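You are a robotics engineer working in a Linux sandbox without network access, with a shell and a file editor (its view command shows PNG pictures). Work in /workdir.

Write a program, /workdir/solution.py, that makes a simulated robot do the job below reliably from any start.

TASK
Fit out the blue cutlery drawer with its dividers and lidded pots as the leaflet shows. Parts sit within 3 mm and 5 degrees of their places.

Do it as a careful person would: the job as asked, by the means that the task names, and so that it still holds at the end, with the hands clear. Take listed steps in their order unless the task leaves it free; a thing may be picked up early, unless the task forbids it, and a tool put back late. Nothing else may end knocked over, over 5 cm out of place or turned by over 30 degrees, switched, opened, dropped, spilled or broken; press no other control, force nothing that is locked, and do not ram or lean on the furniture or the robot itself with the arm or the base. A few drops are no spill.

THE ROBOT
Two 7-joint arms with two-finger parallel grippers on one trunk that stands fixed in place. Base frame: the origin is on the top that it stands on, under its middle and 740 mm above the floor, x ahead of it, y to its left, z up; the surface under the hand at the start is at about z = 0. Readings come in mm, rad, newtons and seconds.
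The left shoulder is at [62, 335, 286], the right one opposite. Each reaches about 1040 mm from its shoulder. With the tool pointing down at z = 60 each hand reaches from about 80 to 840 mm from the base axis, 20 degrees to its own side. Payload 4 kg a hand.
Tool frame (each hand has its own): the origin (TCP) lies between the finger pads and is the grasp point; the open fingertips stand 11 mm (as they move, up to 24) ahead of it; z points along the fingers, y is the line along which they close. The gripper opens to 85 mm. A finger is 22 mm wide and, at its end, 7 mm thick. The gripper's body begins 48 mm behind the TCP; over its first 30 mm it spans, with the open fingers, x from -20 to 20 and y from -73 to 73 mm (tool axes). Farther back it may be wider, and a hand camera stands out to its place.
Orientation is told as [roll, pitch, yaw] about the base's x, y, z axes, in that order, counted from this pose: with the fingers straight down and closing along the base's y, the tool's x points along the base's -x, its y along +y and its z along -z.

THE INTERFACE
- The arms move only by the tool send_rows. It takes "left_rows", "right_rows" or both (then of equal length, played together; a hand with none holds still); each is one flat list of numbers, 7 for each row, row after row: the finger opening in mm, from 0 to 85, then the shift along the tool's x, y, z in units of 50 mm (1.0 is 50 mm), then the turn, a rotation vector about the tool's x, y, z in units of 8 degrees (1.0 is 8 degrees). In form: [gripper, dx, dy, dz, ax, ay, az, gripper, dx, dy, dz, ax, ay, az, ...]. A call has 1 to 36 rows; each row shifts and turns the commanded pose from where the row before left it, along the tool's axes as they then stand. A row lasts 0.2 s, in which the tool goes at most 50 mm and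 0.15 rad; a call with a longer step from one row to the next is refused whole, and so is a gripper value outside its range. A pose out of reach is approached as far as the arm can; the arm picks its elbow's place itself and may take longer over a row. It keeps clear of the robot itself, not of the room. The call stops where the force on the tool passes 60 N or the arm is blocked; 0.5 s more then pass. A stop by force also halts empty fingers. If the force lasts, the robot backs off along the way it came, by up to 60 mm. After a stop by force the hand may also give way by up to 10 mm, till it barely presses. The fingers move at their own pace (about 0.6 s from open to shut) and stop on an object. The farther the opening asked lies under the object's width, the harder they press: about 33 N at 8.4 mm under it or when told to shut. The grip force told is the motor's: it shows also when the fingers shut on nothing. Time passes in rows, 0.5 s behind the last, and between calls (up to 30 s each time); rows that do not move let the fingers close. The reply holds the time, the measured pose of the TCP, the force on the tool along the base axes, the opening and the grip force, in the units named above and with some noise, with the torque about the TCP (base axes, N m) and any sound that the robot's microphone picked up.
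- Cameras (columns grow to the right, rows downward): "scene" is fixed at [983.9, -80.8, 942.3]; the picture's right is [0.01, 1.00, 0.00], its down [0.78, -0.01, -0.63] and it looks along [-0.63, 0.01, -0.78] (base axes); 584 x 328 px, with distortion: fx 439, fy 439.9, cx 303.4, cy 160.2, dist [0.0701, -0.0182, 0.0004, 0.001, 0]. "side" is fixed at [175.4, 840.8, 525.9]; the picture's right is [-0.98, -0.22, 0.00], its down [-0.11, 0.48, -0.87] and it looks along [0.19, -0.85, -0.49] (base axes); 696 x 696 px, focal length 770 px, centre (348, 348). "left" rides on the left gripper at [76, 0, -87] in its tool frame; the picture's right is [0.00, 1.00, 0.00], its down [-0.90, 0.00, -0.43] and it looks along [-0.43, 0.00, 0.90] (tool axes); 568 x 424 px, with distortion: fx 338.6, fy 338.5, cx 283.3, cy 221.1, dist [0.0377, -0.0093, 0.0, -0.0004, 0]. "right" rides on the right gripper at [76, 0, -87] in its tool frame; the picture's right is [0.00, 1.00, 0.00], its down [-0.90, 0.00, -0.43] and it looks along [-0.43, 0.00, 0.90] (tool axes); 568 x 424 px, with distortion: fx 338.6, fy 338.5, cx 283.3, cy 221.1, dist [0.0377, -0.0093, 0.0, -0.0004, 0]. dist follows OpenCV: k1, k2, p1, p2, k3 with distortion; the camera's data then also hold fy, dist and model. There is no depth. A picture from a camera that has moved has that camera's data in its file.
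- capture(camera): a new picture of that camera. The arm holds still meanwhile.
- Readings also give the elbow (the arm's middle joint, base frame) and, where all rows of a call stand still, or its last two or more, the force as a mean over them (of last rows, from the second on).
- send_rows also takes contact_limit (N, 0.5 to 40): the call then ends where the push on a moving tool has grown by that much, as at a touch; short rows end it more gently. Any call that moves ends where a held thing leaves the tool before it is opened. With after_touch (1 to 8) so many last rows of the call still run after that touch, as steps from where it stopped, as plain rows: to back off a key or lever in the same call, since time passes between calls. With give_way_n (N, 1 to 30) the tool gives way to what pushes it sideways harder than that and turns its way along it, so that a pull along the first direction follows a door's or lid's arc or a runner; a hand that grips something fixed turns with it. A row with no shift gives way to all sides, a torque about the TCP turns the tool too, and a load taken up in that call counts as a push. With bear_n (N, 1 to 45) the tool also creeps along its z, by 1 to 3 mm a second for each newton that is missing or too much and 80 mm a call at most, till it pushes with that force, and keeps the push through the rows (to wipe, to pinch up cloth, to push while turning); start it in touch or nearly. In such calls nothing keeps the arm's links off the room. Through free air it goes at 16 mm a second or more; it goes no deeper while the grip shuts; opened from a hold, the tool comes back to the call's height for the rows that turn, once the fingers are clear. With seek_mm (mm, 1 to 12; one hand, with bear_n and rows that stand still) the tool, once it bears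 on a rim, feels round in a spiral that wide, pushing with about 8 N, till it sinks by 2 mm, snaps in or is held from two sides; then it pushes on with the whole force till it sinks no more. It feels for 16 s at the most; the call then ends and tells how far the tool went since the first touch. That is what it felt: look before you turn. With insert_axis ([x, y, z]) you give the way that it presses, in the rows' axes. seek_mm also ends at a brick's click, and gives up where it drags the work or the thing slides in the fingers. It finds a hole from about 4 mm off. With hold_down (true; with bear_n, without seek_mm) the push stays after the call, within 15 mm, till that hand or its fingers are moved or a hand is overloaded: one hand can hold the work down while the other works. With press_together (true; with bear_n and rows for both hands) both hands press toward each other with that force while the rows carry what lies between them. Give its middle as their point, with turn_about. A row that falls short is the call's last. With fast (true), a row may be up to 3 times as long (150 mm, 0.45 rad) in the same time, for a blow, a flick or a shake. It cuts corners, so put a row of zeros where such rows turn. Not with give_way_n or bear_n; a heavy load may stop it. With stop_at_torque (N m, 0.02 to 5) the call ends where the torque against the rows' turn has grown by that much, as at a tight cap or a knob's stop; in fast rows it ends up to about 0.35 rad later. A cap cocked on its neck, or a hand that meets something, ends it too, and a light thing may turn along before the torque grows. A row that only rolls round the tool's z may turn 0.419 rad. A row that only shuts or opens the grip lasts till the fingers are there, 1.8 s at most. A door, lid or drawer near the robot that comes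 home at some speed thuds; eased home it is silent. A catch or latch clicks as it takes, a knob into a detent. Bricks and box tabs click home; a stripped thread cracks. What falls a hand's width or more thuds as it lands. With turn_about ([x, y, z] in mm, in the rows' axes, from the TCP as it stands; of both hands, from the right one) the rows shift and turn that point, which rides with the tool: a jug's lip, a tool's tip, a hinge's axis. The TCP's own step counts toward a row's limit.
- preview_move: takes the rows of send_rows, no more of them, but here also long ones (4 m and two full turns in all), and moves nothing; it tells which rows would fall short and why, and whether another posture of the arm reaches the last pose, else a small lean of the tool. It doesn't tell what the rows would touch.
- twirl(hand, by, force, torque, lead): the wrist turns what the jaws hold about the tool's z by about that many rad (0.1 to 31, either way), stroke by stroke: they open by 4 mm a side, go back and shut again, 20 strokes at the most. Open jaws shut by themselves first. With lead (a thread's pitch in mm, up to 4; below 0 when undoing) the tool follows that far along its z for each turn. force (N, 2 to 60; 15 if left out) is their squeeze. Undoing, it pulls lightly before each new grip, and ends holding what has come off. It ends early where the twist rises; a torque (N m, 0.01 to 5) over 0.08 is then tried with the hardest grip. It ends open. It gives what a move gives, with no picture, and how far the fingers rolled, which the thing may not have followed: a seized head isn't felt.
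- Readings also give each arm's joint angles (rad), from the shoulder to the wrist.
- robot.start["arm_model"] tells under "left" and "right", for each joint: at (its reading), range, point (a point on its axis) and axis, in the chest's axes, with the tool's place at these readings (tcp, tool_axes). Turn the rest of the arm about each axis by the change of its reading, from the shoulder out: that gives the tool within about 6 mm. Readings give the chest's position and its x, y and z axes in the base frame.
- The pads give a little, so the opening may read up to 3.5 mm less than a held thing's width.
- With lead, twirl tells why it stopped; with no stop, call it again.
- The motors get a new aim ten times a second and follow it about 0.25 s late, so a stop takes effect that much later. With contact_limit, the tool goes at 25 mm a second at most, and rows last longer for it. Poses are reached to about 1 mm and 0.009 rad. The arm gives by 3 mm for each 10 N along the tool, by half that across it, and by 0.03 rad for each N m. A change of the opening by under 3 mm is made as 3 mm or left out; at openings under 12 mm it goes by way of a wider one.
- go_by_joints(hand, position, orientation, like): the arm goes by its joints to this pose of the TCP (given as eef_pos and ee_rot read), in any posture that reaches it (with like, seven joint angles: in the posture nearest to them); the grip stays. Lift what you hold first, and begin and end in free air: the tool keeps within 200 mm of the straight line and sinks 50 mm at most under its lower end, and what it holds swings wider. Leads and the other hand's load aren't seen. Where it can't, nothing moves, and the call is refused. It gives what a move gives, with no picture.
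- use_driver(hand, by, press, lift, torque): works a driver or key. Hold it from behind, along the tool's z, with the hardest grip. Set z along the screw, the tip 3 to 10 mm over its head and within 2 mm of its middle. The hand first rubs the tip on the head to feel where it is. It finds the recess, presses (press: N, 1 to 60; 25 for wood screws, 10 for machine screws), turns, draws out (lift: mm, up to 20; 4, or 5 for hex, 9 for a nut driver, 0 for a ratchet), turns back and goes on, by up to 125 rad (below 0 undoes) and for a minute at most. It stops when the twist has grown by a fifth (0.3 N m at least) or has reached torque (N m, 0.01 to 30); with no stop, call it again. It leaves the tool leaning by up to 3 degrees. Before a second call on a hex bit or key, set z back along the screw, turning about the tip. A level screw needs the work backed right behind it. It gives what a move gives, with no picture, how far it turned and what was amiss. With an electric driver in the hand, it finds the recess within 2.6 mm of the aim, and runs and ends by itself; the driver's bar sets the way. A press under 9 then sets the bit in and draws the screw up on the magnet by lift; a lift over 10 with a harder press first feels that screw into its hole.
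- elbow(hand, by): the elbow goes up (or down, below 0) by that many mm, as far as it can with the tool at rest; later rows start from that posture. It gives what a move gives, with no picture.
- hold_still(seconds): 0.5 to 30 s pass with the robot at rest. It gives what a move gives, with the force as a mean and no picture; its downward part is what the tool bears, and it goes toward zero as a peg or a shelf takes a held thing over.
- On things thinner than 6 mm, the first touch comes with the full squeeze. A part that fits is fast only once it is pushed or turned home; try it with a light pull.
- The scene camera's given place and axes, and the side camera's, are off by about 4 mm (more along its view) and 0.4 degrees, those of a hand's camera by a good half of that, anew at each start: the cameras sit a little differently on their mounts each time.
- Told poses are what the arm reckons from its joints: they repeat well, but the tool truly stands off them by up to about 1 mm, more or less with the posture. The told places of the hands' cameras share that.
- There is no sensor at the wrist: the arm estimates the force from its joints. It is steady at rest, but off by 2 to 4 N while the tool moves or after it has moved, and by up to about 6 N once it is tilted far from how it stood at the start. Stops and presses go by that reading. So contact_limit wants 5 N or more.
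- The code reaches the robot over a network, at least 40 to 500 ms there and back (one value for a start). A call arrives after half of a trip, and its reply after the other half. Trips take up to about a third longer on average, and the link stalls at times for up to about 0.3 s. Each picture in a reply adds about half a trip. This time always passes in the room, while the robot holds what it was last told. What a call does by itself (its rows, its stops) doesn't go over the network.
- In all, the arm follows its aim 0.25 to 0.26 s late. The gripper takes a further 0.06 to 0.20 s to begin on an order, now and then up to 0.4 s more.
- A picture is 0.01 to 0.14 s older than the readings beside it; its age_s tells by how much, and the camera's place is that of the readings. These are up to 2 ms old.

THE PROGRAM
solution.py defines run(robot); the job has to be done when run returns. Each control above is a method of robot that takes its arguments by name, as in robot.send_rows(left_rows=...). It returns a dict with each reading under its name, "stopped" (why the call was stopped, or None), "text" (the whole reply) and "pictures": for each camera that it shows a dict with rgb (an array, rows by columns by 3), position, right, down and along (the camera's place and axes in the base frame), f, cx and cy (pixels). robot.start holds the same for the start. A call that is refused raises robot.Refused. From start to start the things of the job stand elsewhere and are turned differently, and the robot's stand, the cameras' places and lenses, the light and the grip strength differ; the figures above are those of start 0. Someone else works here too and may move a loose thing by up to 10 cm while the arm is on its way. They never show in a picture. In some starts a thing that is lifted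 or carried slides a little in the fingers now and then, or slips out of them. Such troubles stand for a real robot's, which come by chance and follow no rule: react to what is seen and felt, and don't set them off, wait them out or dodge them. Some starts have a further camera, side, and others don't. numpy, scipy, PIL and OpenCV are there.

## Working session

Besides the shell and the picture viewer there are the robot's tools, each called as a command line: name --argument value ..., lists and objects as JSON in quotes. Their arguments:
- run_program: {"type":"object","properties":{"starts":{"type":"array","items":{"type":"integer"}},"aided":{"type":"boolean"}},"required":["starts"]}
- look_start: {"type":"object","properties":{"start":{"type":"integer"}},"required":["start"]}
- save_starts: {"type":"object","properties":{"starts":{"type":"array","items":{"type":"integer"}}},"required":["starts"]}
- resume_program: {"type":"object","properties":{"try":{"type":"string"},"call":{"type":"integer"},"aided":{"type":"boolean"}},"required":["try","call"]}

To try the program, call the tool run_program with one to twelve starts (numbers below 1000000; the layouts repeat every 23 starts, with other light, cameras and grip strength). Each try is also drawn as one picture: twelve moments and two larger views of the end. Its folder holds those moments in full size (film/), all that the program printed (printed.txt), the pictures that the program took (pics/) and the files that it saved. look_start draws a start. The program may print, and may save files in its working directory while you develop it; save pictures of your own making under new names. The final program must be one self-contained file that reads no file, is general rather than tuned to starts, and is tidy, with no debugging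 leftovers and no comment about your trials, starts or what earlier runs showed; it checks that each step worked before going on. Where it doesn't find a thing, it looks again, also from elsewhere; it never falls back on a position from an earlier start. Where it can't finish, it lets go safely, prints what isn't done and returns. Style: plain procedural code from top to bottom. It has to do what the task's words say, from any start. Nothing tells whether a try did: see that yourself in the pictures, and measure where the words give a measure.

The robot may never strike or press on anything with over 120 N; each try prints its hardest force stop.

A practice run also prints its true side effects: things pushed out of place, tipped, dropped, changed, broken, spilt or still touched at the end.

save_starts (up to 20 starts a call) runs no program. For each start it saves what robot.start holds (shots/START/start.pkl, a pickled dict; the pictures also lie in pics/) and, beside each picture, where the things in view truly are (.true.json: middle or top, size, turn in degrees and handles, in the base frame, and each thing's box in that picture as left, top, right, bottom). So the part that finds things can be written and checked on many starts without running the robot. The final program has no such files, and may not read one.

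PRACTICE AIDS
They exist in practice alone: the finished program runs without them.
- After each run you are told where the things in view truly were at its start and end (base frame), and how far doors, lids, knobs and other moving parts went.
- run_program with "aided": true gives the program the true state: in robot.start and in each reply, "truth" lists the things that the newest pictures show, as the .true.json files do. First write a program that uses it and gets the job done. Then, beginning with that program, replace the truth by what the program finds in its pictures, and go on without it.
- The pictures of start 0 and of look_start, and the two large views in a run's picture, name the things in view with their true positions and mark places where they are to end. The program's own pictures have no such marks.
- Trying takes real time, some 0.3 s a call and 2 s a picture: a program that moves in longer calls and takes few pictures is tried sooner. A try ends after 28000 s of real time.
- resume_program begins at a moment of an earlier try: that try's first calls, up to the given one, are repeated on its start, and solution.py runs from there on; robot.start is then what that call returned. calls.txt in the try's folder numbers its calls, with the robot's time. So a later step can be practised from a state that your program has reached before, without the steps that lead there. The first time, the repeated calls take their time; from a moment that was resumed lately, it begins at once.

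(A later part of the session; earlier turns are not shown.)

```bash
cd /workdir; cat > ov.py <<'E'
import json,pickle,numpy as np,cv2
ims=[]
for s in range(23):
    d=pickle.load(open(f'shots/{s}/start.pkl','rb'))
    T={}
    for c in d['pictures']:
        for t in json.load(open(f'shots/{s}/pics/000_{c}.true.json'))['things']:
            T[(t['name'],tuple(t['centre']))]=t
    print('==',s,list(d['pictures']),d['left_eef_pos'],d['right_eef_pos'],d['chest position'],d['chest axes'][0], d['pictures']['scene']['position'],d['pictures']['scene']['rgb'].shape,d['pictures']['left']['rgb'].shape,d['pictures']['left']['f'])
    for k in sorted(T):
        t=T[k];print('   ',t['name'],t['centre'],t['size'],t['yaw'])
    im=cv2.resize(d['pictures']['scene']['rgb'][:,:,::-1],(584,328));im=im.copy();cv2.putText(im,str(s),(5,20),0,.7,(0,255,255),2)
    ims.append(im)
ims.append(ims[0]*0)
for k in range(2):
    cv2.imwrite(f'pics/ov{k}.png',np.vstack([np.hstack(ims[k*12+r*3:k*12+r*3+3]) for r in range(4)]))
E
python3 ov.py
```

```text
== 0 ['scene', 'right', 'left', 'side'] [368.4, 76.4, 341.9] [402.7, -365.8, 314.6] [0.0, -0.0, 285.9] [1.0, -0.0004, 0.0] [983.9 -80.8 942.3] (328, 584, 3) (424, 568, 3) 338.6
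    beech pot [387.0, -474.0, 32.0] [57.0, 57.0, 64.0] 83.0
    beech pot [393.0, -601.0, 32.0] [57.0, 57.0, 64.0] 95.0
    cross divider [360.0, 395.0, 23.0] [274.0, 9.0, 45.0] 0.0
    cutlery drawer [366.0, -50.0, 40.0] [348.0, 345.0, 80.0] 90.0
    leaflet [672.0, -162.0, 133.0] [420.0, 193.0, 265.0] -96.0
    long divider [360.0, 260.0, 23.0] [276.0, 9.0, 45.0] 180.0
    long divider [360.0, 305.0, 23.0] [276.0, 9.0, 45.0] 180.0
    long divider [360.0, 350.0, 23.0] [276.0, 9.0, 45.0] 180.0
    short divider [270.0, -350.0, 23.0] [64.0, 9.0, 45.0] -90.0
    short divider [320.0, -350.0, 23.0] [64.0, 9.0, 45.0] -90.0
    walnut lid [384.0, -343.0, 13.0] [57.0, 57.0, 26.0] 50.0
    walnut lid [498.0, -369.0, 13.0] [57.0, 57.0, 26.0] 3.0
== 1 ['scene', 'right', 'left', 'side'] [537.8, 75.9, 321.1] [455.2, -296.9, 267.4] [-0.0, -0.1, 285.8] [1.0, -0.0004, 0.0] [-416.3  780.   936.6] (328, 584, 3) (424, 568, 3) 338.6
    beech pot [483.0, -423.0, 32.0] [57.0, 57.0, 64.0] 120.0
    beech pot [495.0, -323.0, 32.0] [57.0, 57.0, 64.0] -126.0
    cross divider [360.0, 395.0, 23.0] [274.0, 9.0, 45.0] 0.0
    cutlery drawer [366.0, -50.0, 40.0] [348.0, 345.0, 80.0] 90.0
    leaflet [677.0, -5.0, 133.0] [420.0, 193.0, 265.0] -86.0
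    long divider [360.0, 260.0, 23.0] [276.0, 9.0, 45.0] 180.0
    long divider [360.0, 305.0, 23.0] [276.0, 9.0, 45.0] 180.0
    long divider [360.0, 350.0, 23.0] [276.0, 9.0, 45.0] 180.0
    short divider [270.0, -350.0, 23.0] [64.0, 9.0, 45.0] -90.0
    short divider [320.0, -350.0, 23.0] [64.0, 9.0, 45.0] -90.0
    walnut lid [320.0, -469.0, 13.0] [57.0, 57.0, 26.0] 56.0
    walnut lid [512.0, -590.0, 13.0] [57.0, 57.0, 26.0] 28.0
== 2 ['scene', 'right', 'left', 'side'] [452.2, 83.1, 337.7] [485.4, -408.8, 290.0] [-0.1, -0.2, 285.7] [1.0, -0.0004, 0.0] [ -40.5 -580.8  950.6] (328, 584, 3) (424, 568, 3) 338.6
    beech pot [427.0, -336.0, 32.0] [57.0, 57.0, 64.0] 140.0
    beech pot [471.0, -466.0, 32.0] [57.0, 57.0, 64.0] -173.0
    cross divider [360.0, 395.0, 23.0] [274.0, 9.0, 45.0] 0.0
    cutlery drawer [366.0, -50.0, 40.0] [348.0, 345.0, 80.0] 90.0
    leaflet [669.0, -62.0, 133.0] [420.0, 193.0, 265.0] -91.0
    long divider [360.0, 260.0, 23.0] [276.0, 9.0, 45.0] 180.0
    long divider [360.0, 305.0, 23.0] [276.0, 9.0, 45.0] 180.0
    long divider [360.0, 350.0, 23.0] [276.0, 9.0, 45.0] 180.0
    short divider [270.0, -350.0, 23.0] [64.0, 9.0, 45.0] -90.0
    short divider [320.0, -350.0, 23.0] [64.0, 9.0, 45.0] -90.0
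    walnut lid [181.0, -312.0, 13.0] [57.0, 57.0, 26.0] -152.0
    walnut lid [363.0, -502.0, 13.0] [57.0, 57.0, 26.0] -91.0
== 3 ['scene', 'right', 'left', 'side'] [359.2, 111.2, 353.3] [402.6, -222.1, 352.5] [-0.0, 0.1, 285.8] [1.0, 0.0, 0.0] [-575.4  920.5  862.3] (328, 584, 3) (424, 568, 3) 338.6
    beech pot [217.0, -433.0, 32.0] [57.0, 57.0, 64.0] 98.0
    beech pot [327.0, -403.0, 32.0] [57.0, 57.0, 64.0] -128.0
    cross divider [310.0, 445.0, 23.0] [274.0, 9.0, 45.0] 0.0
    cutlery drawer [316.0, 0.0, 40.0] [348.0, 345.0, 80.0] 90.0
    leaflet [631.0, -59.0, 133.0] [420.0, 193.0, 265.0] -94.0
    long divider [310.0, 310.0, 23.0] [276.0, 9.0, 45.0] -180.0
    long divider [310.0, 355.0, 23.0] [276.0, 9.0, 45.0] -180.0
    long divider [310.0, 400.0, 23.0] [276.0, 9.0, 45.0] -180.0
    short divider [220.0, -300.0, 23.0] [64.0, 9.0, 45.0] -90.0
    short divider [270.0, -300.0, 23.0] [64.0, 9.0, 45.0] -90.0
    walnut lid [25.0, -229.0, 13.0] [57.0, 57.0, 26.0] 37.0
    walnut lid [450.0, -234.0, 13.0] [57.0, 57.0, 26.0] -56.0
== 4 ['scene', 'right', 'left', 'side'] [450.7, 91.1, 284.3] [456.5, -435.5, 332.0] [-0.1, -0.0, 285.8] [1.0, -0.0004, 0.0] [ -409.7 -1099.5  1371.8] (328, 584, 3) (424, 568, 3) 338.6
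    beech pot [172.0, -418.0, 32.0] [57.0, 57.0, 64.0] -111.0
    beech pot [195.0, -514.0, 32.0] [57.0, 57.0, 64.0] 89.0
    cross divider [360.0, 395.0, 23.0] [274.0, 9.0, 45.0] 0.0
    cutlery drawer [366.0, -50.0, 40.0] [348.0, 345.0, 80.0] 90.0
    leaflet [683.0, -72.0, 133.0] [420.0, 193.0, 265.0] -90.0
    long divider [360.0, 260.0, 23.0] [276.0, 9.0, 45.0] 180.0
    long divider [360.0, 305.0, 23.0] [276.0, 9.0, 45.0] 180.0
    long divider [360.0, 350.0, 23.0] [276.0, 9.0, 45.0] 180.0
    short divider [270.0, -350.0, 23.0] [64.0, 9.0, 45.0] -90.0
    short divider [320.0, -350.0, 23.0] [64.0, 9.0, 45.0] -90.0
    walnut lid [309.0, -499.0, 13.0] [57.0, 57.0, 26.0] -97.0
    walnut lid [568.0, -429.0, 13.0] [57.0, 57.0, 26.0] 56.0
== 5 ['scene', 'right', 'left', 'side'] [459.4, 22.6, 361.7] [497.7, -514.8, 316.8] [-0.1, 0.0, 285.9] [1.0, 0.0, 0.0] [  -8.1 -868.8 1301.5] (328, 584, 3) (424, 568, 3) 338.6
    beech pot [136.0, -432.0, 32.0] [57.0, 57.0, 64.0] 11.0
    beech pot [493.0, -606.0, 32.0] [57.0, 57.0, 64.0] 34.0
    cross divider [360.0, 395.0, 23.0] [274.0, 9.0, 45.0] 0.0
    cutlery drawer [366.0, -50.0, 40.0] [348.0, 345.0, 80.0] 90.0
    leaflet [688.0, -126.0, 133.0] [420.0, 193.0, 265.0] -86.0
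    long divider [360.0, 260.0, 23.0] [276.0, 9.0, 45.0] -180.0
    long divider [360.0, 305.0, 23.0] [276.0, 9.0, 45.0] -180.0
    long divider [360.0, 350.0, 23.0] [276.0, 9.0, 45.0] -180.0
    short divider [270.0, -350.0, 23.0] [64.0, 9.0, 45.0] -90.0
    short divider [320.0, -350.0, 23.0] [64.0, 9.0, 45.0] -90.0
    walnut lid [169.0, -313.0, 13.0] [57.0, 57.0, 26.0] -15.0
    walnut lid [481.0, -472.0, 13.0] [57.0, 57.0, 26.0] 25.0
== 6 ['scene', 'right', 'left', 'side'] [420.4, 185.7, 269.5] [458.9, -291.3, 356.9] [-0.2, 0.2, 285.8] [1.0, -0.0004, 0.0] [-665.  1079.9 1128.3] (328, 584, 3) (424, 568, 3) 338.6
    beech pot [466.0, -460.0, 32.0] [57.0, 57.0, 64.0] -176.0
    beech pot [476.0, -241.0, 32.0] [57.0, 57.0, 64.0] 2.0
    cross divider [360.0, 445.0, 23.0] [274.0, 9.0, 45.0] 0.0
    cutlery drawer [366.0, 0.0, 40.0] [348.0, 345.0, 80.0] 90.0
    leaflet [676.0, 59.0, 133.0] [420.0, 193.0, 265.0] -88.0
    long divider [360.0, 310.0, 23.0] [276.0, 9.0, 45.0] 180.0
    long divider [360.0, 355.0, 23.0] [276.0, 9.0, 45.0] 180.0
    long divider [360.0, 400.0, 23.0] [276.0, 9.0, 45.0] 180.0
    short divider [270.0, -300.0, 23.0] [64.0, 9.0, 45.0] -90.0
    short divider [320.0, -300.0, 23.0] [64.0, 9.0, 45.0] -90.0
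    walnut lid [281.0, -409.0, 13.0] [57.0, 57.0, 26.0] 63.0
    walnut lid [308.0, -524.0, 13.0] [57.0, 57.0, 26.0] 84.0
== 7 ['scene', 'right', 'left', 'side'] [453.7, 74.3, 347.1] [458.0, -293.3, 299.6] [0.2, 0.0, 285.7] [1.0, -0.0004, 0.0] [-126.4 -776.7  839.3] (328, 584, 3) (424, 568, 3) 338.6
    beech pot [246.0, -385.0, 32.0] [57.0, 57.0, 64.0] -105.0
    beech pot [485.0, -363.0, 32.0] [57.0, 57.0, 64.0] -132.0
    cross divider [310.0, 445.0, 23.0] [274.0, 9.0, 45.0] 0.0
    cutlery drawer [316.0, 0.0, 40.0] [348.0, 345.0, 80.0] 90.0
    leaflet [611.0, 33.0, 133.0] [420.0, 193.0, 265.0] -92.0
    long divider [310.0, 310.0, 23.0] [276.0, 9.0, 45.0] 180.0
    long divider [310.0, 355.0, 23.0] [276.0, 9.0, 45.0] 180.0
    long divider [310.0, 400.0, 23.0] [276.0, 9.0, 45.0] 180.0
    short divider [220.0, -300.0, 23.0] [64.0, 9.0, 45.0] -90.0
    short divider [270.0, -300.0, 23.0] [64.0, 9.0, 45.0] -90.0
    walnut lid [368.0, -557.0, 13.0] [57.0, 57.0, 26.0] -59.0
    walnut lid [390.0, -360.0, 13.0] [57.0, 57.0, 26.0] -165.0
== 8 ['scene', 'right', 'left', 'side'] [367.8, 78.4, 360.3] [468.5, -275.5, 305.0] [-0.0, -0.0, 285.9] [1.0, -0.0004, 0.0] [ -330.8 -1407.7  1189.8] (328, 584, 3) (424, 568, 3) 338.6
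    beech pot [387.0, -396.0, 32.0] [57.0, 57.0, 64.0] -90.0
    beech pot [400.0, -277.0, 32.0] [57.0, 57.0, 64.0] 135.0
    cross divider [310.0, 445.0, 23.0] [274.0, 9.0, 45.0] 0.0
    cutlery drawer [316.0, 0.0, 40.0] [348.0, 345.0, 80.0] 90.0
    leaflet [623.0, -117.0, 133.0] [420.0, 193.0, 265.0] -94.0
    long divider [310.0, 310.0, 23.0] [276.0, 9.0, 45.0] 180.0
    long divider [310.0, 355.0, 23.0] [276.0, 9.0, 45.0] 180.0
    long divider [310.0, 400.0, 23.0] [276.0, 9.0, 45.0] 180.0
    short divider [220.0, -300.0, 23.0] [64.0, 9.0, 45.0] -90.0
    short divider [270.0, -300.0, 23.0] [64.0, 9.0, 45.0] -90.0
    walnut lid [-7.0, -240.0, 13.0] [57.0, 57.0, 26.0] 78.0
    walnut lid [411.0, -557.0, 13.0] [57.0, 57.0, 26.0] -4.0
== 9 ['scene', 'right', 'left', 'side'] [459.6, -17.1, 363.8] [353.7, -479.5, 344.3] [0.0, -0.1, 285.6] [1.0, -0.0004, 0.0] [ -331.6 -1015.1  1049.4] (328, 584, 3) (424, 568, 3) 338.6
    beech pot [189.0, -469.0, 32.0] [57.0, 57.0, 64.0] -99.0
    beech pot [467.0, -381.0, 32.0] [57.0, 57.0, 64.0] 7.0
    cross divider [360.0, 345.0, 23.0] [274.0, 9.0, 45.0] 0.0
    cutlery drawer [366.0, -100.0, 40.0] [348.0, 345.0, 80.0] 90.0
    leaflet [699.0, -150.0, 133.0] [420.0, 193.0, 265.0] -90.0
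    long divider [360.0, 210.0, 23.0] [276.0, 9.0, 45.0] 180.0
    long divider [360.0, 255.0, 23.0] [276.0, 9.0, 45.0] 180.0
    long divider [360.0, 300.0, 23.0] [276.0, 9.0, 45.0] 180.0
    short divider [270.0, -400.0, 23.0] [64.0, 9.0, 45.0] -90.0
    short divider [320.0, -400.0, 23.0] [64.0, 9.0, 45.0] -90.0
    walnut lid [227.0, -578.0, 13.0] [57.0, 57.0, 26.0] 19.0
    walnut lid [459.0, -618.0, 13.0] [57.0, 57.0, 26.0] -58.0
== 10 ['scene', 'right', 'left', 'side'] [442.9, 123.1, 335.6] [481.4, -368.7, 310.8] [0.0, -0.1, 285.8] [1.0, -0.0004, 0.0] [-213.9 -674.6  868.5] (328, 584, 3) (424, 568, 3) 338.6
    beech pot [417.0, -545.0, 32.0] [57.0, 57.0, 64.0] -168.0
    beech pot [484.0, -319.0, 32.0] [57.0, 57.0, 64.0] 172.0
    cross divider [360.0, 395.0, 23.0] [274.0, 9.0, 45.0] 0.0
    cutlery drawer [366.0, -50.0, 40.0] [348.0, 345.0, 80.0] 90.0
    leaflet [678.0, -137.0, 133.0] [420.0, 193.0, 265.0] -88.0
    long divider [360.0, 260.0, 23.0] [276.0, 9.0, 45.0] 180.0
    long divider [360.0, 305.0, 23.0] [276.0, 9.0, 45.0] 180.0
    long divider [360.0, 350.0, 23.0] [276.0, 9.0, 45.0] 180.0
    short divider [270.0, -350.0, 23.0] [64.0, 9.0, 45.0] -90.0
    short divider [320.0, -350.0, 23.0] [64.0, 9.0, 45.0] -90.0
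    walnut lid [189.0, -358.0, 13.0] [57.0, 57.0, 26.0] 48.0
    walnut lid [216.0, -531.0, 13.0] [57.0, 57.0, 26.0] -28.0
== 11 ['scene', 'right', 'left', 'side'] [458.4, -34.5, 363.8] [486.7, -481.8, 272.0] [-0.1, 0.0, 285.7] [1.0, -0.0004, 0.0] [ -387.5 -1338.9  1265.1] (328, 584, 3) (424, 568, 3) 338.6
    beech pot [443.0, -587.0, 32.0] [57.0, 57.0, 64.0] 155.0
    beech pot [452.0, -453.0, 32.0] [57.0, 57.0, 64.0] -113.0
    cross divider [360.0, 345.0, 23.0] [274.0, 9.0, 45.0] 0.0
    cutlery drawer [366.0, -100.0, 40.0] [348.0, 345.0, 80.0] 90.0
    leaflet [664.0, -162.0, 133.0] [420.0, 193.0, 265.0] -90.0
    long divider [360.0, 210.0, 23.0] [276.0, 9.0, 45.0] 180.0
    long divider [360.0, 255.0, 23.0] [276.0, 9.0, 45.0] 180.0
    long divider [360.0, 300.0, 23.0] [276.0, 9.0, 45.0] 180.0
    short divider [270.0, -400.0, 23.0] [64.0, 9.0, 45.0] -90.0
    short divider [320.0, -400.0, 23.0] [64.0, 9.0, 45.0] -90.0
    walnut lid [172.0, -337.0, 13.0] [57.0, 57.0, 26.0] 41.0
    walnut lid [298.0, -498.0, 13.0] [57.0, 57.0, 26.0] -115.0
== 12 ['scene', 'right', 'left', 'side'] [446.4, 108.4, 304.5] [441.8, -316.5, 297.2] [-0.1, -0.0, 285.7] [1.0, -0.0004, 0.0] [-184.7 -681.4  677.3] (328, 584, 3) (424, 568, 3) 338.6
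    beech pot [214.0, -416.0, 32.0] [57.0, 57.0, 64.0] -113.0
    beech pot [391.0, -233.0, 32.0] [57.0, 57.0, 64.0] 119.0
    cross divider [310.0, 445.0, 23.0] [274.0, 9.0, 45.0] 0.0
    cutlery drawer [316.0, 0.0, 40.0] [348.0, 345.0, 80.0] 90.0
    leaflet [610.0, 99.0, 133.0] [420.0, 193.0, 265.0] -93.0
    long divider [310.0, 310.0, 23.0] [276.0, 9.0, 45.0] 180.0
    long divider [310.0, 355.0, 23.0] [276.0, 9.0, 45.0] 180.0
    long divider [310.0, 400.0, 23.0] [276.0, 9.0, 45.0] 180.0
    short divider [220.0, -300.0, 23.0] [64.0, 9.0, 45.0] -90.0
    short divider [270.0, -300.0, 23.0] [64.0, 9.0, 45.0] -90.0
    walnut lid [448.0, -381.0, 13.0] [57.0, 57.0, 26.0] -28.0
    walnut lid [567.0, -348.0, 13.0] [57.0, 57.0, 26.0] -99.0
== 13 ['scene', 'right', 'left', 'side'] [367.8, 78.8, 337.8] [450.6, -304.3, 312.0] [0.1, 0.2, 285.7] [1.0, -0.0004, 0.0] [1432.1 -111.7  874.7] (328, 584, 3) (424, 568, 3) 338.6
    beech pot [54.0, -229.0, 32.0] [57.0, 57.0, 64.0] 83.0
    beech pot [401.0, -401.0, 32.0] [57.0, 57.0, 64.0] 120.0
    cross divider [310.0, 445.0, 23.0] [274.0, 9.0, 45.0] 0.0
    cutlery drawer [316.0, 0.0, 40.0] [348.0, 345.0, 80.0] 90.0
    leaflet [620.0, 71.0, 133.0] [420.0, 193.0, 265.0] -87.0
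    long divider [310.0, 310.0, 23.0] [276.0, 9.0, 45.0] 180.0
    long divider [310.0, 355.0, 23.0] [276.0, 9.0, 45.0] 180.0
    long divider [310.0, 400.0, 23.0] [276.0, 9.0, 45.0] 180.0
    short divider [220.0, -300.0, 23.0] [64.0, 9.0, 45.0] -90.0
    short divider [270.0, -300.0, 23.0] [64.0, 9.0, 45.0] -90.0
    walnut lid [123.0, -417.0, 13.0] [57.0, 57.0, 26.0] 96.0
    walnut lid [416.0, -532.0, 13.0] [57.0, 57.0, 26.0] -51.0
== 14 ['scene', 'right', 'left', 'side'] [457.1, 50.4, 364.1] [393.2, -376.4, 350.4] [-0.1, 0.2, 285.9] [1.0, -0.0004, 0.0] [ 968.7 -120.1  882.7] (328, 584, 3) (424, 568, 3) 338.6
    beech pot [210.0, -278.0, 32.0] [57.0, 57.0, 64.0] -70.0
    beech pot [478.0, -435.0, 32.0] [57.0, 57.0, 64.0] -84.0
    cross divider [360.0, 395.0, 23.0] [274.0, 9.0, 45.0] 0.0
    cutlery drawer [366.0, -50.0, 40.0] [348.0, 345.0, 80.0] 90.0
    leaflet [702.0, -64.0, 133.0] [420.0, 193.0, 265.0] -89.0
    long divider [360.0, 260.0, 23.0] [276.0, 9.0, 45.0] 180.0
    long divider [360.0, 305.0, 23.0] [276.0, 9.0, 45.0] 180.0
    long divider [360.0, 350.0, 23.0] [276.0, 9.0, 45.0] 180.0
    short divider [270.0, -350.0, 23.0] [64.0, 9.0, 45.0] -90.0
    short divider [320.0, -350.0, 23.0] [64.0, 9.0, 45.0] -90.0
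    walnut lid [263.0, -436.0, 13.0] [57.0, 57.0, 26.0] -84.0
    walnut lid [496.0, -284.0, 13.0] [57.0, 57.0, 26.0] -168.0
== 15 ['scene', 'right', 'left', 'side'] [427.6, 168.5, 293.0] [469.8, -273.9, 353.7] [-0.0, -0.1, 285.9] [1.0, -0.0004, 0.0] [-525.1  926.3 1423.5] (328, 584, 3) (424, 568, 3) 338.6
    beech pot [366.0, -220.0, 32.0] [57.0, 57.0, 64.0] -90.0
    beech pot [515.0, -293.0, 32.0] [57.0, 57.0, 64.0] 54.0
    cross divider [310.0, 445.0, 23.0] [274.0, 9.0, 45.0] 0.0
    cutlery drawer [316.0, 0.0, 40.0] [348.0, 345.0, 80.0] 90.0
    leaflet [625.0, 30.0, 133.0] [420.0, 193.0, 265.0] -90.0
    long divider [310.0, 310.0, 23.0] [276.0, 9.0, 45.0] 180.0
    long divider [310.0, 355.0, 23.0] [276.0, 9.0, 45.0] 180.0
    long divider [310.0, 400.0, 23.0] [276.0, 9.0, 45.0] 180.0
    short divider [220.0, -300.0, 23.0] [64.0, 9.0, 45.0] -90.0
    short divider [270.0, -300.0, 23.0] [64.0, 9.0, 45.0] -90.0
    walnut lid [247.0, -542.0, 13.0] [57.0, 57.0, 26.0] 24.0
    walnut lid [272.0, -440.0, 13.0] [57.0, 57.0, 26.0] 109.0
== 16 ['scene', 'right', 'left', 'side'] [450.9, 90.4, 317.3] [414.4, -350.9, 331.6] [0.3, -0.2, 285.8] [1.0, -0.0004, 0.0] [-342.5  710.2 1588.2] (328, 584, 3) (424, 568, 3) 338.6
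    beech pot [396.0, -325.0, 32.0] [57.0, 57.0, 64.0] 168.0
    beech pot [551.0, -443.0, 32.0] [57.0, 57.0, 64.0] -120.0
    cross divider [360.0, 395.0, 23.0] [274.0, 9.0, 45.0] 0.0
    cutlery drawer [366.0, -50.0, 40.0] [348.0, 345.0, 80.0] 90.0
    leaflet [668.0, -13.0, 133.0] [420.0, 193.0, 265.0] -94.0
    long divider [360.0, 260.0, 23.0] [276.0, 9.0, 45.0] 180.0
    long divider [360.0, 305.0, 23.0] [276.0, 9.0, 45.0] 180.0
    long divider [360.0, 350.0, 23.0] [276.0, 9.0, 45.0] 180.0
    short divider [270.0, -350.0, 23.0] [64.0, 9.0, 45.0] -90.0
    short divider [320.0, -350.0, 23.0] [64.0, 9.0, 45.0] -90.0
    walnut lid [408.0, -440.0, 13.0] [57.0, 57.0, 26.0] 95.0
    walnut lid [539.0, -338.0, 13.0] [57.0, 57.0, 26.0] -23.0
== 17 ['scene', 'right', 'left', 'side'] [441.1, 128.7, 289.5] [469.0, -368.0, 317.1] [-0.1, -0.0, 285.9] [1.0, -0.0004, 0.0] [1026.4  213.3  800. ] (328, 584, 3) (424, 568, 3) 338.6
    beech pot [473.0, -348.0, 32.0] [57.0, 57.0, 64.0] -90.0
    beech pot [597.0, -373.0, 32.0] [57.0, 57.0, 64.0] -111.0
    cross divider [360.0, 395.0, 23.0] [274.0, 9.0, 45.0] 0.0
    cutlery drawer [366.0, -50.0, 40.0] [348.0, 345.0, 80.0] 90.0
    leaflet [682.0, -50.0, 133.0] [420.0, 193.0, 265.0] -83.0
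    long divider [360.0, 260.0, 23.0] [276.0, 9.0, 45.0] 180.0
    long divider [360.0, 305.0, 23.0] [276.0, 9.0, 45.0] 180.0
    long divider [360.0, 350.0, 23.0] [276.0, 9.0, 45.0] 180.0
    short divider [270.0, -350.0, 23.0] [64.0, 9.0, 45.0] -90.0
    short divider [320.0, -350.0, 23.0] [64.0, 9.0, 45.0] -90.0
    walnut lid [168.0, -293.0, 13.0] [57.0, 57.0, 26.0] 44.0
    walnut lid [371.0, -557.0, 13.0] [57.0, 57.0, 26.0] 43.0
== 18 ['scene', 'right', 'left', 'side'] [448.4, 100.6, 282.6] [362.6, -283.8, 362.0] [-0.0, -0.0, 285.8] [1.0, 0.0, 0.0] [761.8 496.5 826.1] (328, 584, 3) (424, 568, 3) 338.6
    beech pot [455.0, -450.0, 32.0] [57.0, 57.0, 64.0] 159.0
    beech pot [553.0, -409.0, 32.0] [57.0, 57.0, 64.0] -82.0
    cross divider [360.0, 395.0, 23.0] [274.0, 9.0, 45.0] 0.0
    cutlery drawer [366.0, -50.0, 40.0] [348.0, 345.0, 80.0] 90.0
    leaflet [677.0, 16.0, 133.0] [420.0, 193.0, 265.0] -95.0
    long divider [360.0, 260.0, 23.0] [276.0, 9.0, 45.0] -180.0
    long divider [360.0, 305.0, 23.0] [276.0, 9.0, 45.0] -180.0
    long divider [360.0, 350.0, 23.0] [276.0, 9.0, 45.0] -180.0
    short divider [270.0, -350.0, 23.0] [64.0, 9.0, 45.0] -90.0
    short divider [320.0, -350.0, 23.0] [64.0, 9.0, 45.0] -90.0
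    walnut lid [211.0, -409.0, 13.0] [57.0, 57.0, 26.0] 19.0
    walnut lid [515.0, -292.0, 13.0] [57.0, 57.0, 26.0] 69.0
== 19 ['scene', 'right', 'left', 'side'] [433.2, 153.9, 253.9] [466.4, -279.4, 308.8] [-0.2, -0.0, 285.9] [1.0, -0.0004, 0.0] [ -197.  -1490.8  1151.6] (328, 584, 3) (424, 568, 3) 338.6
    beech pot [282.0, -436.0, 32.0] [57.0, 57.0, 64.0] 0.0
    beech pot [414.0, -283.0, 32.0] [57.0, 57.0, 64.0] 19.0
    cross divider [360.0, 445.0, 23.0] [274.0, 9.0, 45.0] 0.0
    cutlery drawer [366.0, 0.0, 40.0] [348.0, 345.0, 80.0] 90.0
    leaflet [679.0, -65.0, 133.0] [420.0, 193.0, 265.0] -88.0
    long divider [360.0, 310.0, 23.0] [276.0, 9.0, 45.0] 180.0
    long divider [360.0, 355.0, 23.0] [276.0, 9.0, 45.0] 180.0
    long divider [360.0, 400.0, 23.0] [276.0, 9.0, 45.0] 180.0
    short divider [270.0, -300.0, 23.0] [64.0, 9.0, 45.0] -90.0
    short divider [320.0, -300.0, 23.0] [64.0, 9.0, 45.0] -90.0
    walnut lid [197.0, -247.0, 13.0] [57.0, 57.0, 26.0] 176.0
    walnut lid [436.0, -536.0, 13.0] [57.0, 57.0, 26.0] 129.0
== 20 ['scene', 'right', 'left', 'side'] [458.8, 27.4, 363.6] [467.0, -421.9, 328.8] [-0.1, -0.1, 285.7] [1.0, -0.0004, 0.0] [1059.7 -430.7  740.1] (328, 584, 3) (424, 568, 3) 338.6
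    beech pot [291.0, -460.0, 32.0] [57.0, 57.0, 64.0] 56.0
    beech pot [401.0, -361.0, 32.0] [57.0, 57.0, 64.0] 155.0
    cross divider [360.0, 395.0, 23.0] [274.0, 9.0, 45.0] 0.0
    cutlery drawer [366.0, -50.0, 40.0] [348.0, 345.0, 80.0] 90.0
    leaflet [683.0, 51.0, 133.0] [420.0, 193.0, 265.0] -85.0
    long divider [360.0, 260.0, 23.0] [276.0, 9.0, 45.0] 180.0
    long divider [360.0, 305.0, 23.0] [276.0, 9.0, 45.0] 180.0
    long divider [360.0, 350.0, 23.0] [276.0, 9.0, 45.0] 180.0
    short divider [270.0, -350.0, 23.0] [64.0, 9.0, 45.0] -90.0
    short divider [320.0, -350.0, 23.0] [64.0, 9.0, 45.0] -90.0
    walnut lid [166.0, -426.0, 13.0] [57.0, 57.0, 26.0] 163.0
    walnut lid [261.0, -567.0, 13.0] [57.0, 57.0, 26.0] -57.0
== 21 ['scene', 'right', 'left', 'side'] [440.2, 134.6, 277.4] [468.0, -276.7, 264.8] [-0.1, -0.0, 285.7] [1.0, -0.0004, 0.0] [824.1  16.1 996.8] (328, 584, 3) (424, 568, 3) 338.6
    beech pot [145.0, -239.0, 32.0] [57.0, 57.0, 64.0] 169.0
    beech pot [449.0, -483.0, 32.0] [57.0, 57.0, 64.0] -99.0
    cross divider [310.0, 445.0, 23.0] [274.0, 9.0, 45.0] 0.0
    cutlery drawer [316.0, 0.0, 40.0] [348.0, 345.0, 80.0] 90.0
    leaflet [609.0, -26.0, 133.0] [420.0, 193.0, 265.0] -88.0
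    long divider [310.0, 310.0, 23.0] [276.0, 9.0, 45.0] 180.0
    long divider [310.0, 355.0, 23.0] [276.0, 9.0, 45.0] 180.0
    long divider [310.0, 400.0, 23.0] [276.0, 9.0, 45.0] 180.0
    short divider [220.0, -300.0, 23.0] [64.0, 9.0, 45.0] -90.0
    short divider [270.0, -300.0, 23.0] [64.0, 9.0, 45.0] -90.0
    walnut lid [441.0, -247.0, 13.0] [57.0, 57.0, 26.0] 96.0
    walnut lid [476.0, -349.0, 13.0] [57.0, 57.0, 26.0] -78.0
== 22 ['scene', 'right', 'left', 'side'] [430.8, 160.3, 292.4] [472.2, -269.5, 344.8] [0.1, 0.0, 285.8] [1.0, -0.0004, 0.0] [ 703.5 -620.7  792.4] (328, 584, 3) (424, 568, 3) 338.6
    beech pot [117.0, -177.0, 32.0] [57.0, 57.0, 64.0] 4.0
    beech pot [496.0, -405.0, 32.0] [57.0, 57.0, 64.0] 57.0
    cross divider [360.0, 445.0, 23.0] [274.0, 9.0, 45.0] 0.0
    cutlery drawer [366.0, 0.0, 40.0] [348.0, 345.0, 80.0] 90.0
    leaflet [674.0, 57.0, 133.0] [420.0, 193.0, 265.0] -96.0
    long divider [360.0, 310.0, 23.0] [276.0, 9.0, 45.0] 180.0
    long divider [360.0, 355.0, 23.0] [276.0, 9.0, 45.0] 180.0
    long divider [360.0, 400.0, 23.0] [276.0, 9.0, 45.0] 180.0
    short divider [270.0, -300.0, 23.0] [64.0, 9.0, 45.0] -90.0
    short divider [320.0, -300.0, 23.0] [64.0, 9.0, 45.0] -90.0
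    walnut lid [237.0, -377.0, 13.0] [57.0, 57.0, 26.0] 177.0
    walnut lid [376.0, -419.0, 13.0] [57.0, 57.0, 26.0] -52.0
```

View /workdir/pics/ov0.png

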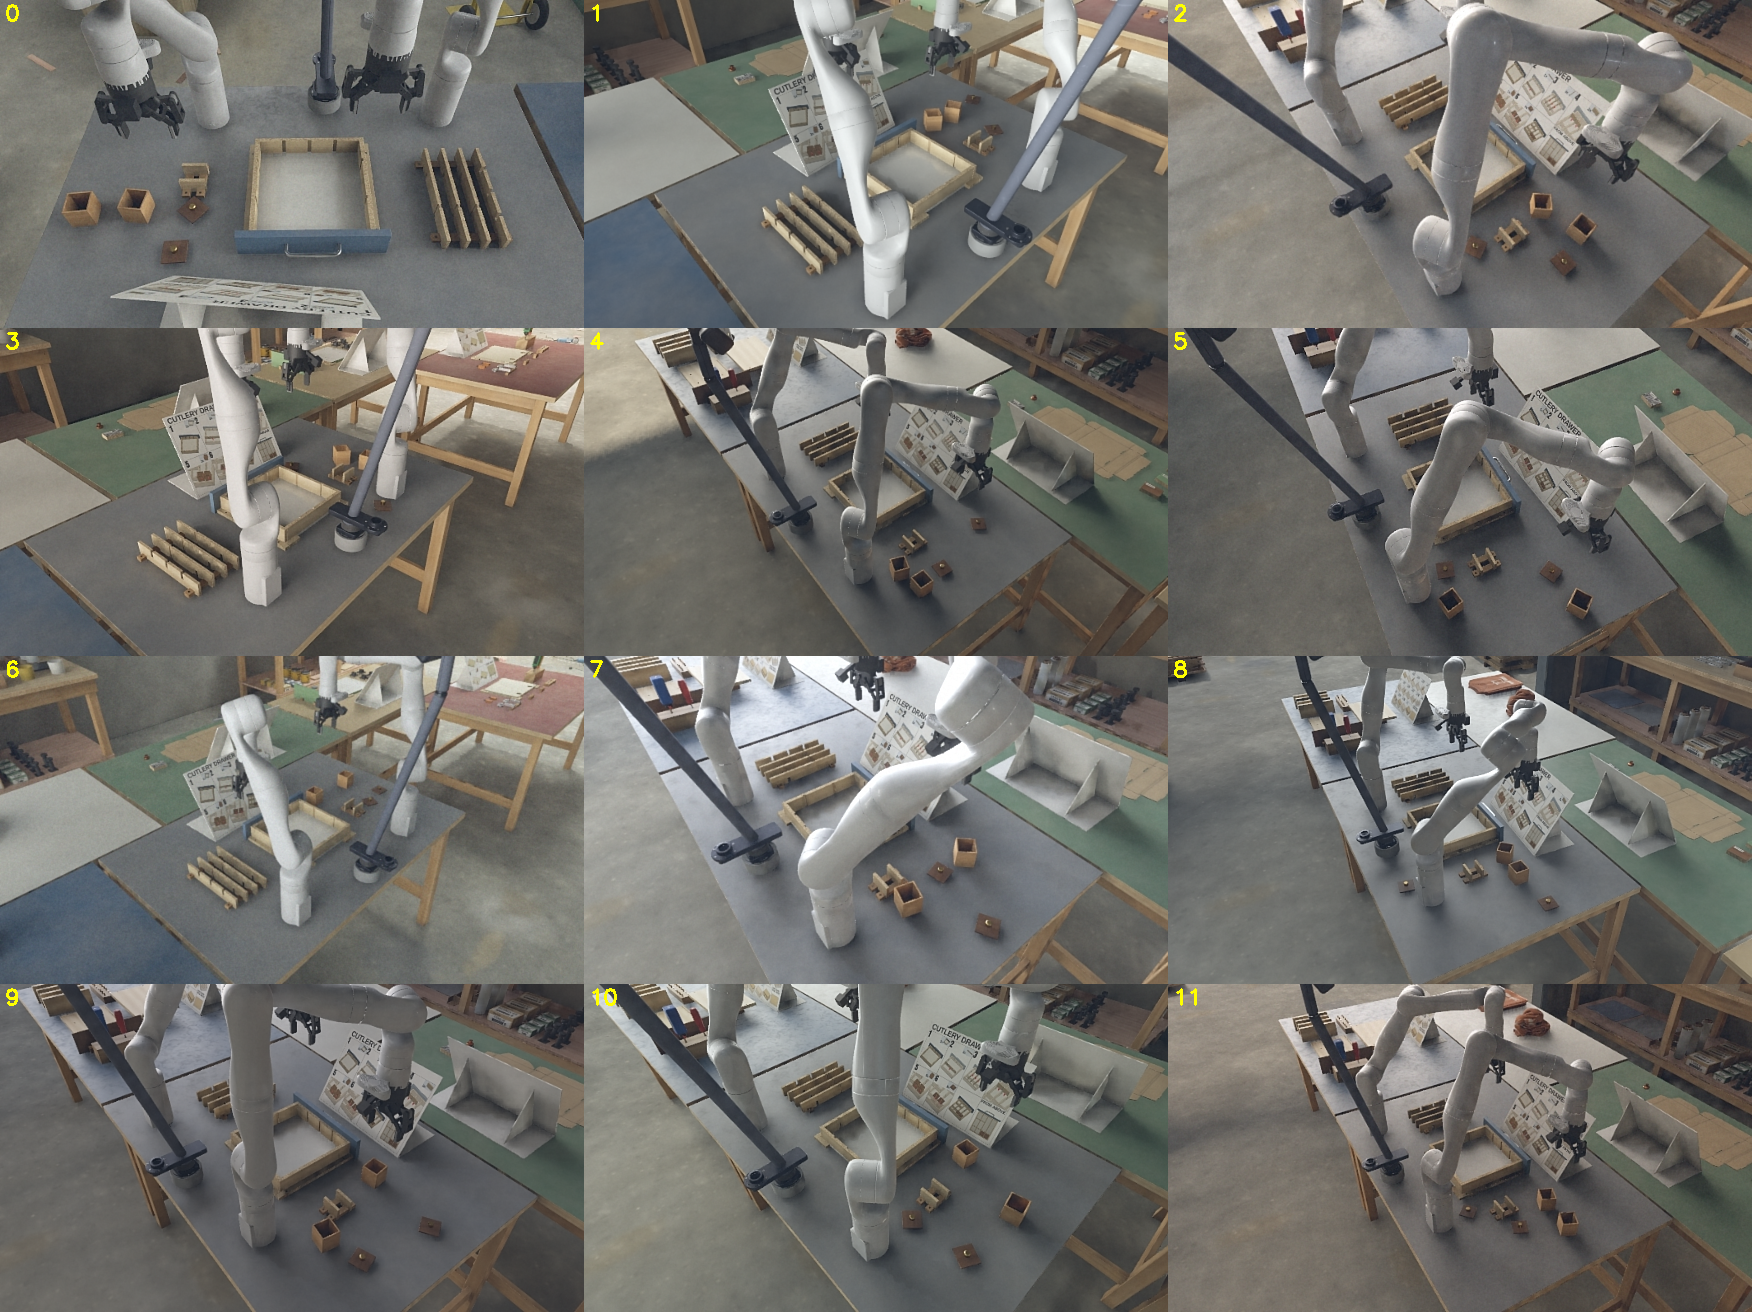

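View /workdir/pics/ov1.png

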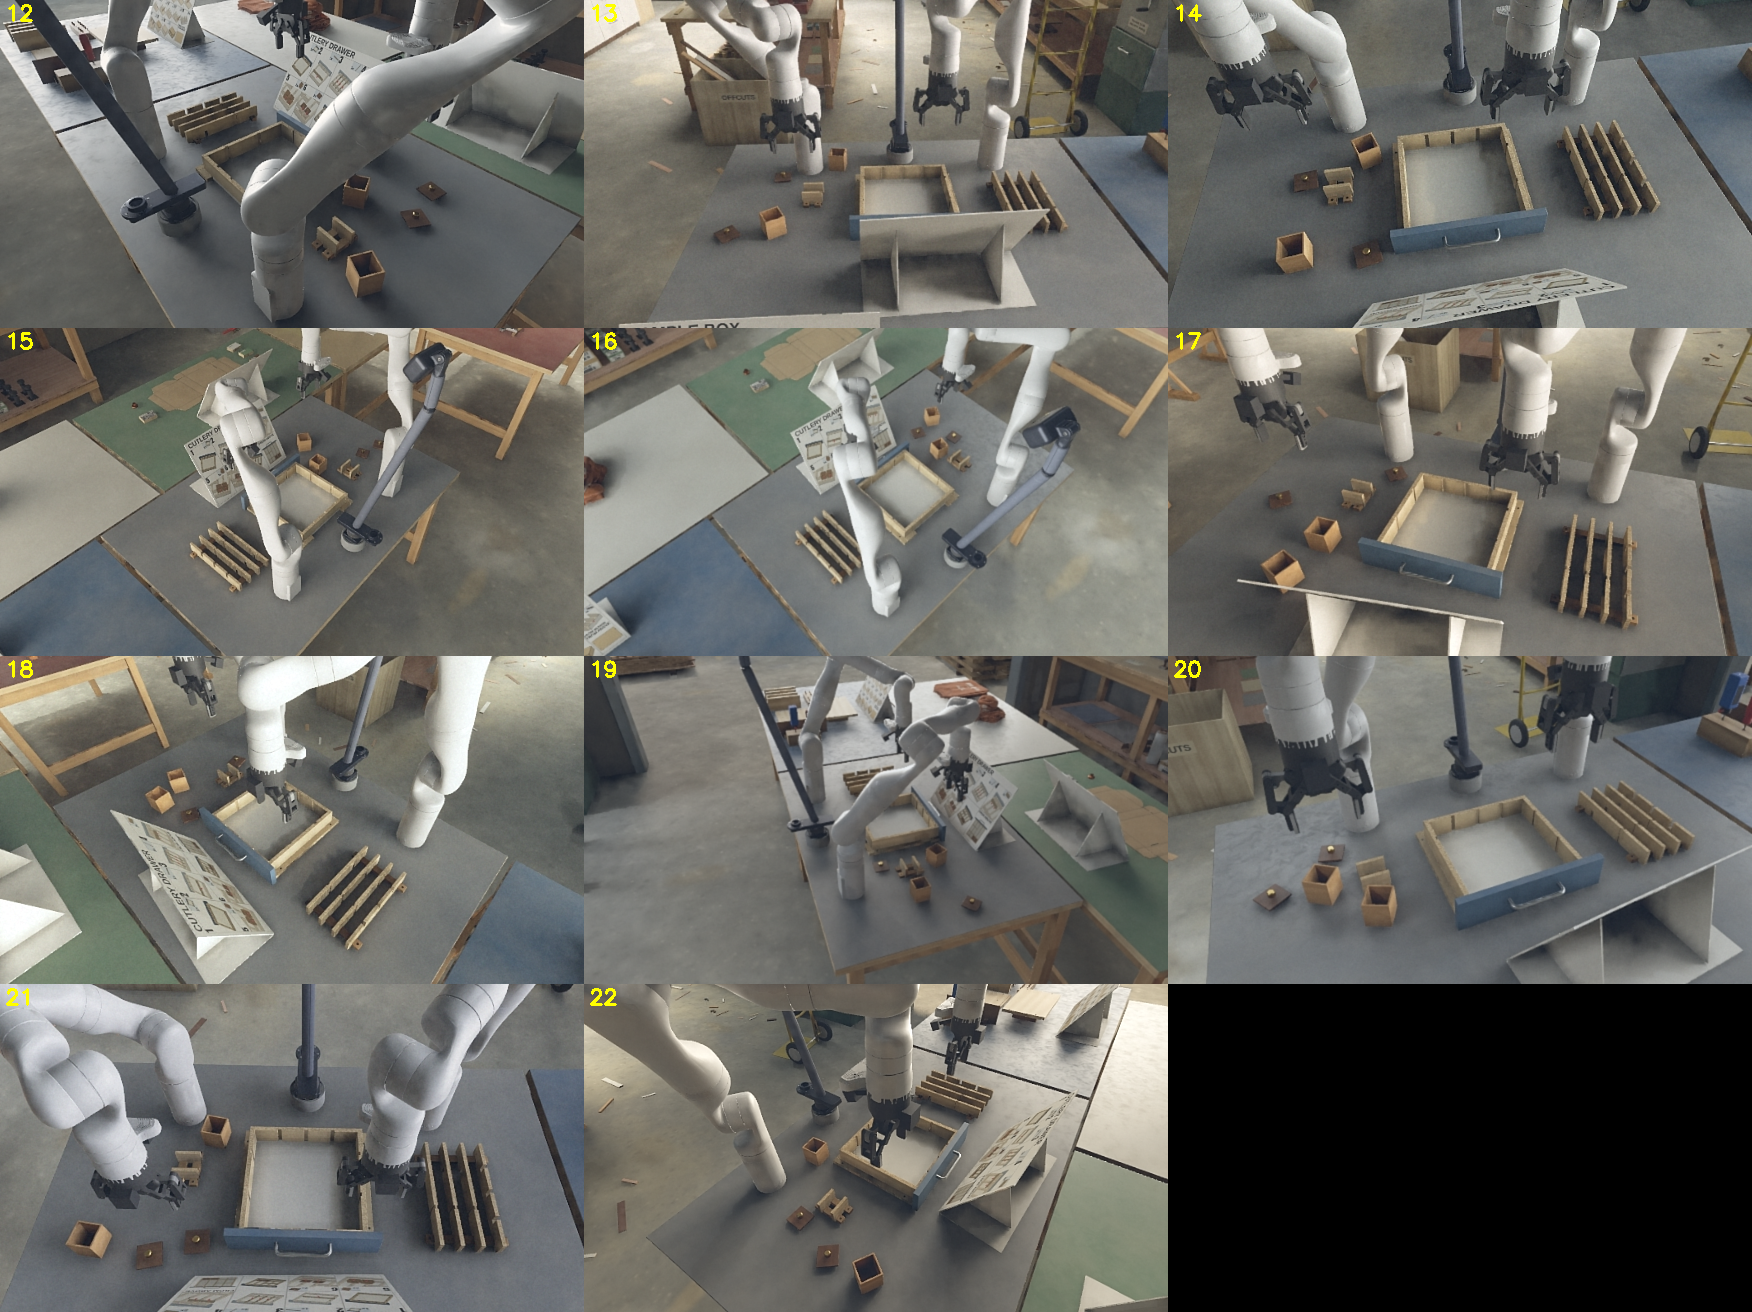

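look_start --start 1

```text
clock: 0.0
left_eef_pos: [537.8, 75.9, 321.1]
left_ee_rot: [-0.002, 0.0, 0.0]
left_force: [0.0, 0.0, 0.0]
left_moment: [0.0, 0.0, 0.0]
left_finger_gap: 85.1
left_finger_force: 0.1
left_joint angles: [0.267, 0.611, -0.461, 1.019, 0.257, 1.562, 2.487]
left_elbow: [291.9, 273.0, 632.1]
right_eef_pos: [455.2, -296.9, 267.4]
right_ee_rot: [0.002, -0.002, -0.002]
right_force: [0.0, 0.0, 0.0]
right_moment: [0.0, 0.0, 0.0]
right_finger_gap: 85.1
right_finger_force: 0.1
right_joint angles: [-0.78, 0.723, -1.525, 1.672, 0.726, 1.463, 2.316]
right_elbow: [245.9, -530.0, 606.0]
chest position: [-0.0, -0.1, 285.8]
chest axes: [[1.0, -0.0004, 0.0], [0.0004, 1.0, 0.0], [0.0, 0.0, 1.0]]
pictures: runs/003_start1/pics/000_scene.png, runs/003_start1/pics/000_right.png, runs/003_start1/pics/000_left.png, runs/003_start1/pics/000_side.png
```

View /workdir/runs/003_start1/pics/000_side.png

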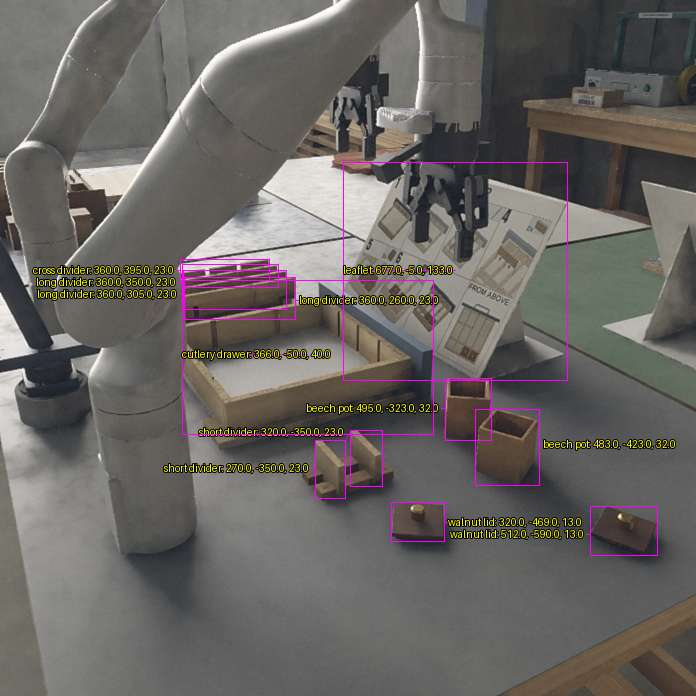

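View /workdir/shots/1/pics/000_left.png

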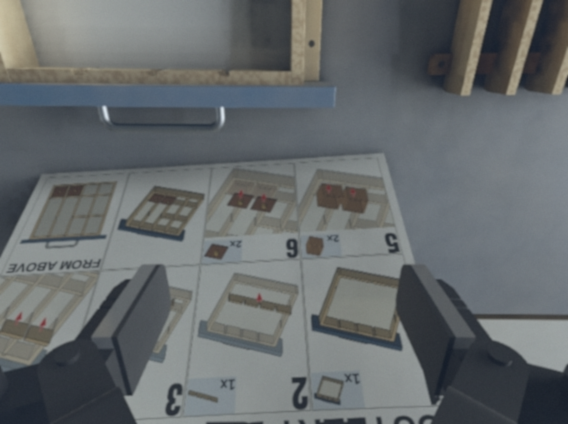

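```bash
cd /workdir; cat > base.py <<'E'
import numpy as np, cv2, pickle, time
from scipy.spatial.transform import Rotation as Rot
R0 = np.diag([-1., 1., -1.])
def rot(yaw=0., pitch=0., roll=0.):
    return Rot.from_euler('xyz', [roll, pitch, yaw]).as_matrix() @ R0
S = {}
def note(r):
    S['r'] = r
    return r
def pose(h):
    r = S['r']
    e = r[h + '_ee_rot']
    return np.array(r[h + '_eef_pos'], float), rot(e[2], e[1], e[0])
def rows_to(p, R, p1, R1, grip, step=40., turn=0.12):
    w = Rot.from_matrix(R.T @ R1).as_rotvec()
    n = int(max(1, np.ceil(np.linalg.norm(p1 - p) / step), np.ceil(np.linalg.norm(w) / turn)))
    out = []
    for i in range(n):
        Ri = R @ Rot.from_rotvec(w * i / n).as_matrix()
        out.append([grip, *(Ri.T @ (p1 - p) / n / 50), *(np.degrees(w) / n / 8)])
    return out
def move(robot, h, p1, R1, grip=85, step=40., turn=0.12, **kw):
    p, R = pose(h)
    rows = rows_to(p, R, np.array(p1, float), R1, grip, step, turn)
    for i in range(0, len(rows), 36):
        r = note(robot.send_rows(**{h + '_rows': [float(v) for row in rows[i:i + 36] for v in row]}, **kw))
    p, R = pose(h)
    print('move', h, np.round(p1, 1), 'err', np.round(p - p1, 2), np.round(Rot.from_matrix(R @ R1.T).as_rotvec(), 4), r['stopped'], r[h+'_force'], r['clock'], list(r['pictures']), r[h+'_joint angles'])
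    return r
def snap(robot, h, name):
    r = robot.capture(camera=h)
    pickle.dump(r, open(name + '.pkl', 'wb'))
    return r
E
cat base.py > solution.py; cat >> solution.py <<'E'
def run(robot):
    note(robot.start)
    R = rot(0, np.radians(-35))
    r = move(robot, 'left', [450, 75, 300], rot())
    print(r['text'])
    r = snap(robot, 'left', 'a0'); print(r['text'], r.keys())
    along = R @ np.array([-0.43, 0, 0.9])
    print(along)
    k = 0
    for (x, z) in [(705, 200), (635, 80)]:
        for y in [150, 50, -50, -150]:
            cam = np.array([x, y, z]) - 215 * along
            move(robot, 'left', cam - R @ np.array([76, 0, -87]) + [0,0,10], R)
            snap(robot, 'left', f'l{k}'); k += 1
        if x == 705:
            move(robot, 'left', [480, 0, 250], R)
E
sed -i "s/    R = rot(0, np.radians(-35))/    R = rot(0, np.radians(-35)); move(robot,'right',[400,-480,320],rot())/" solution.py
```

```text
(no output)
```

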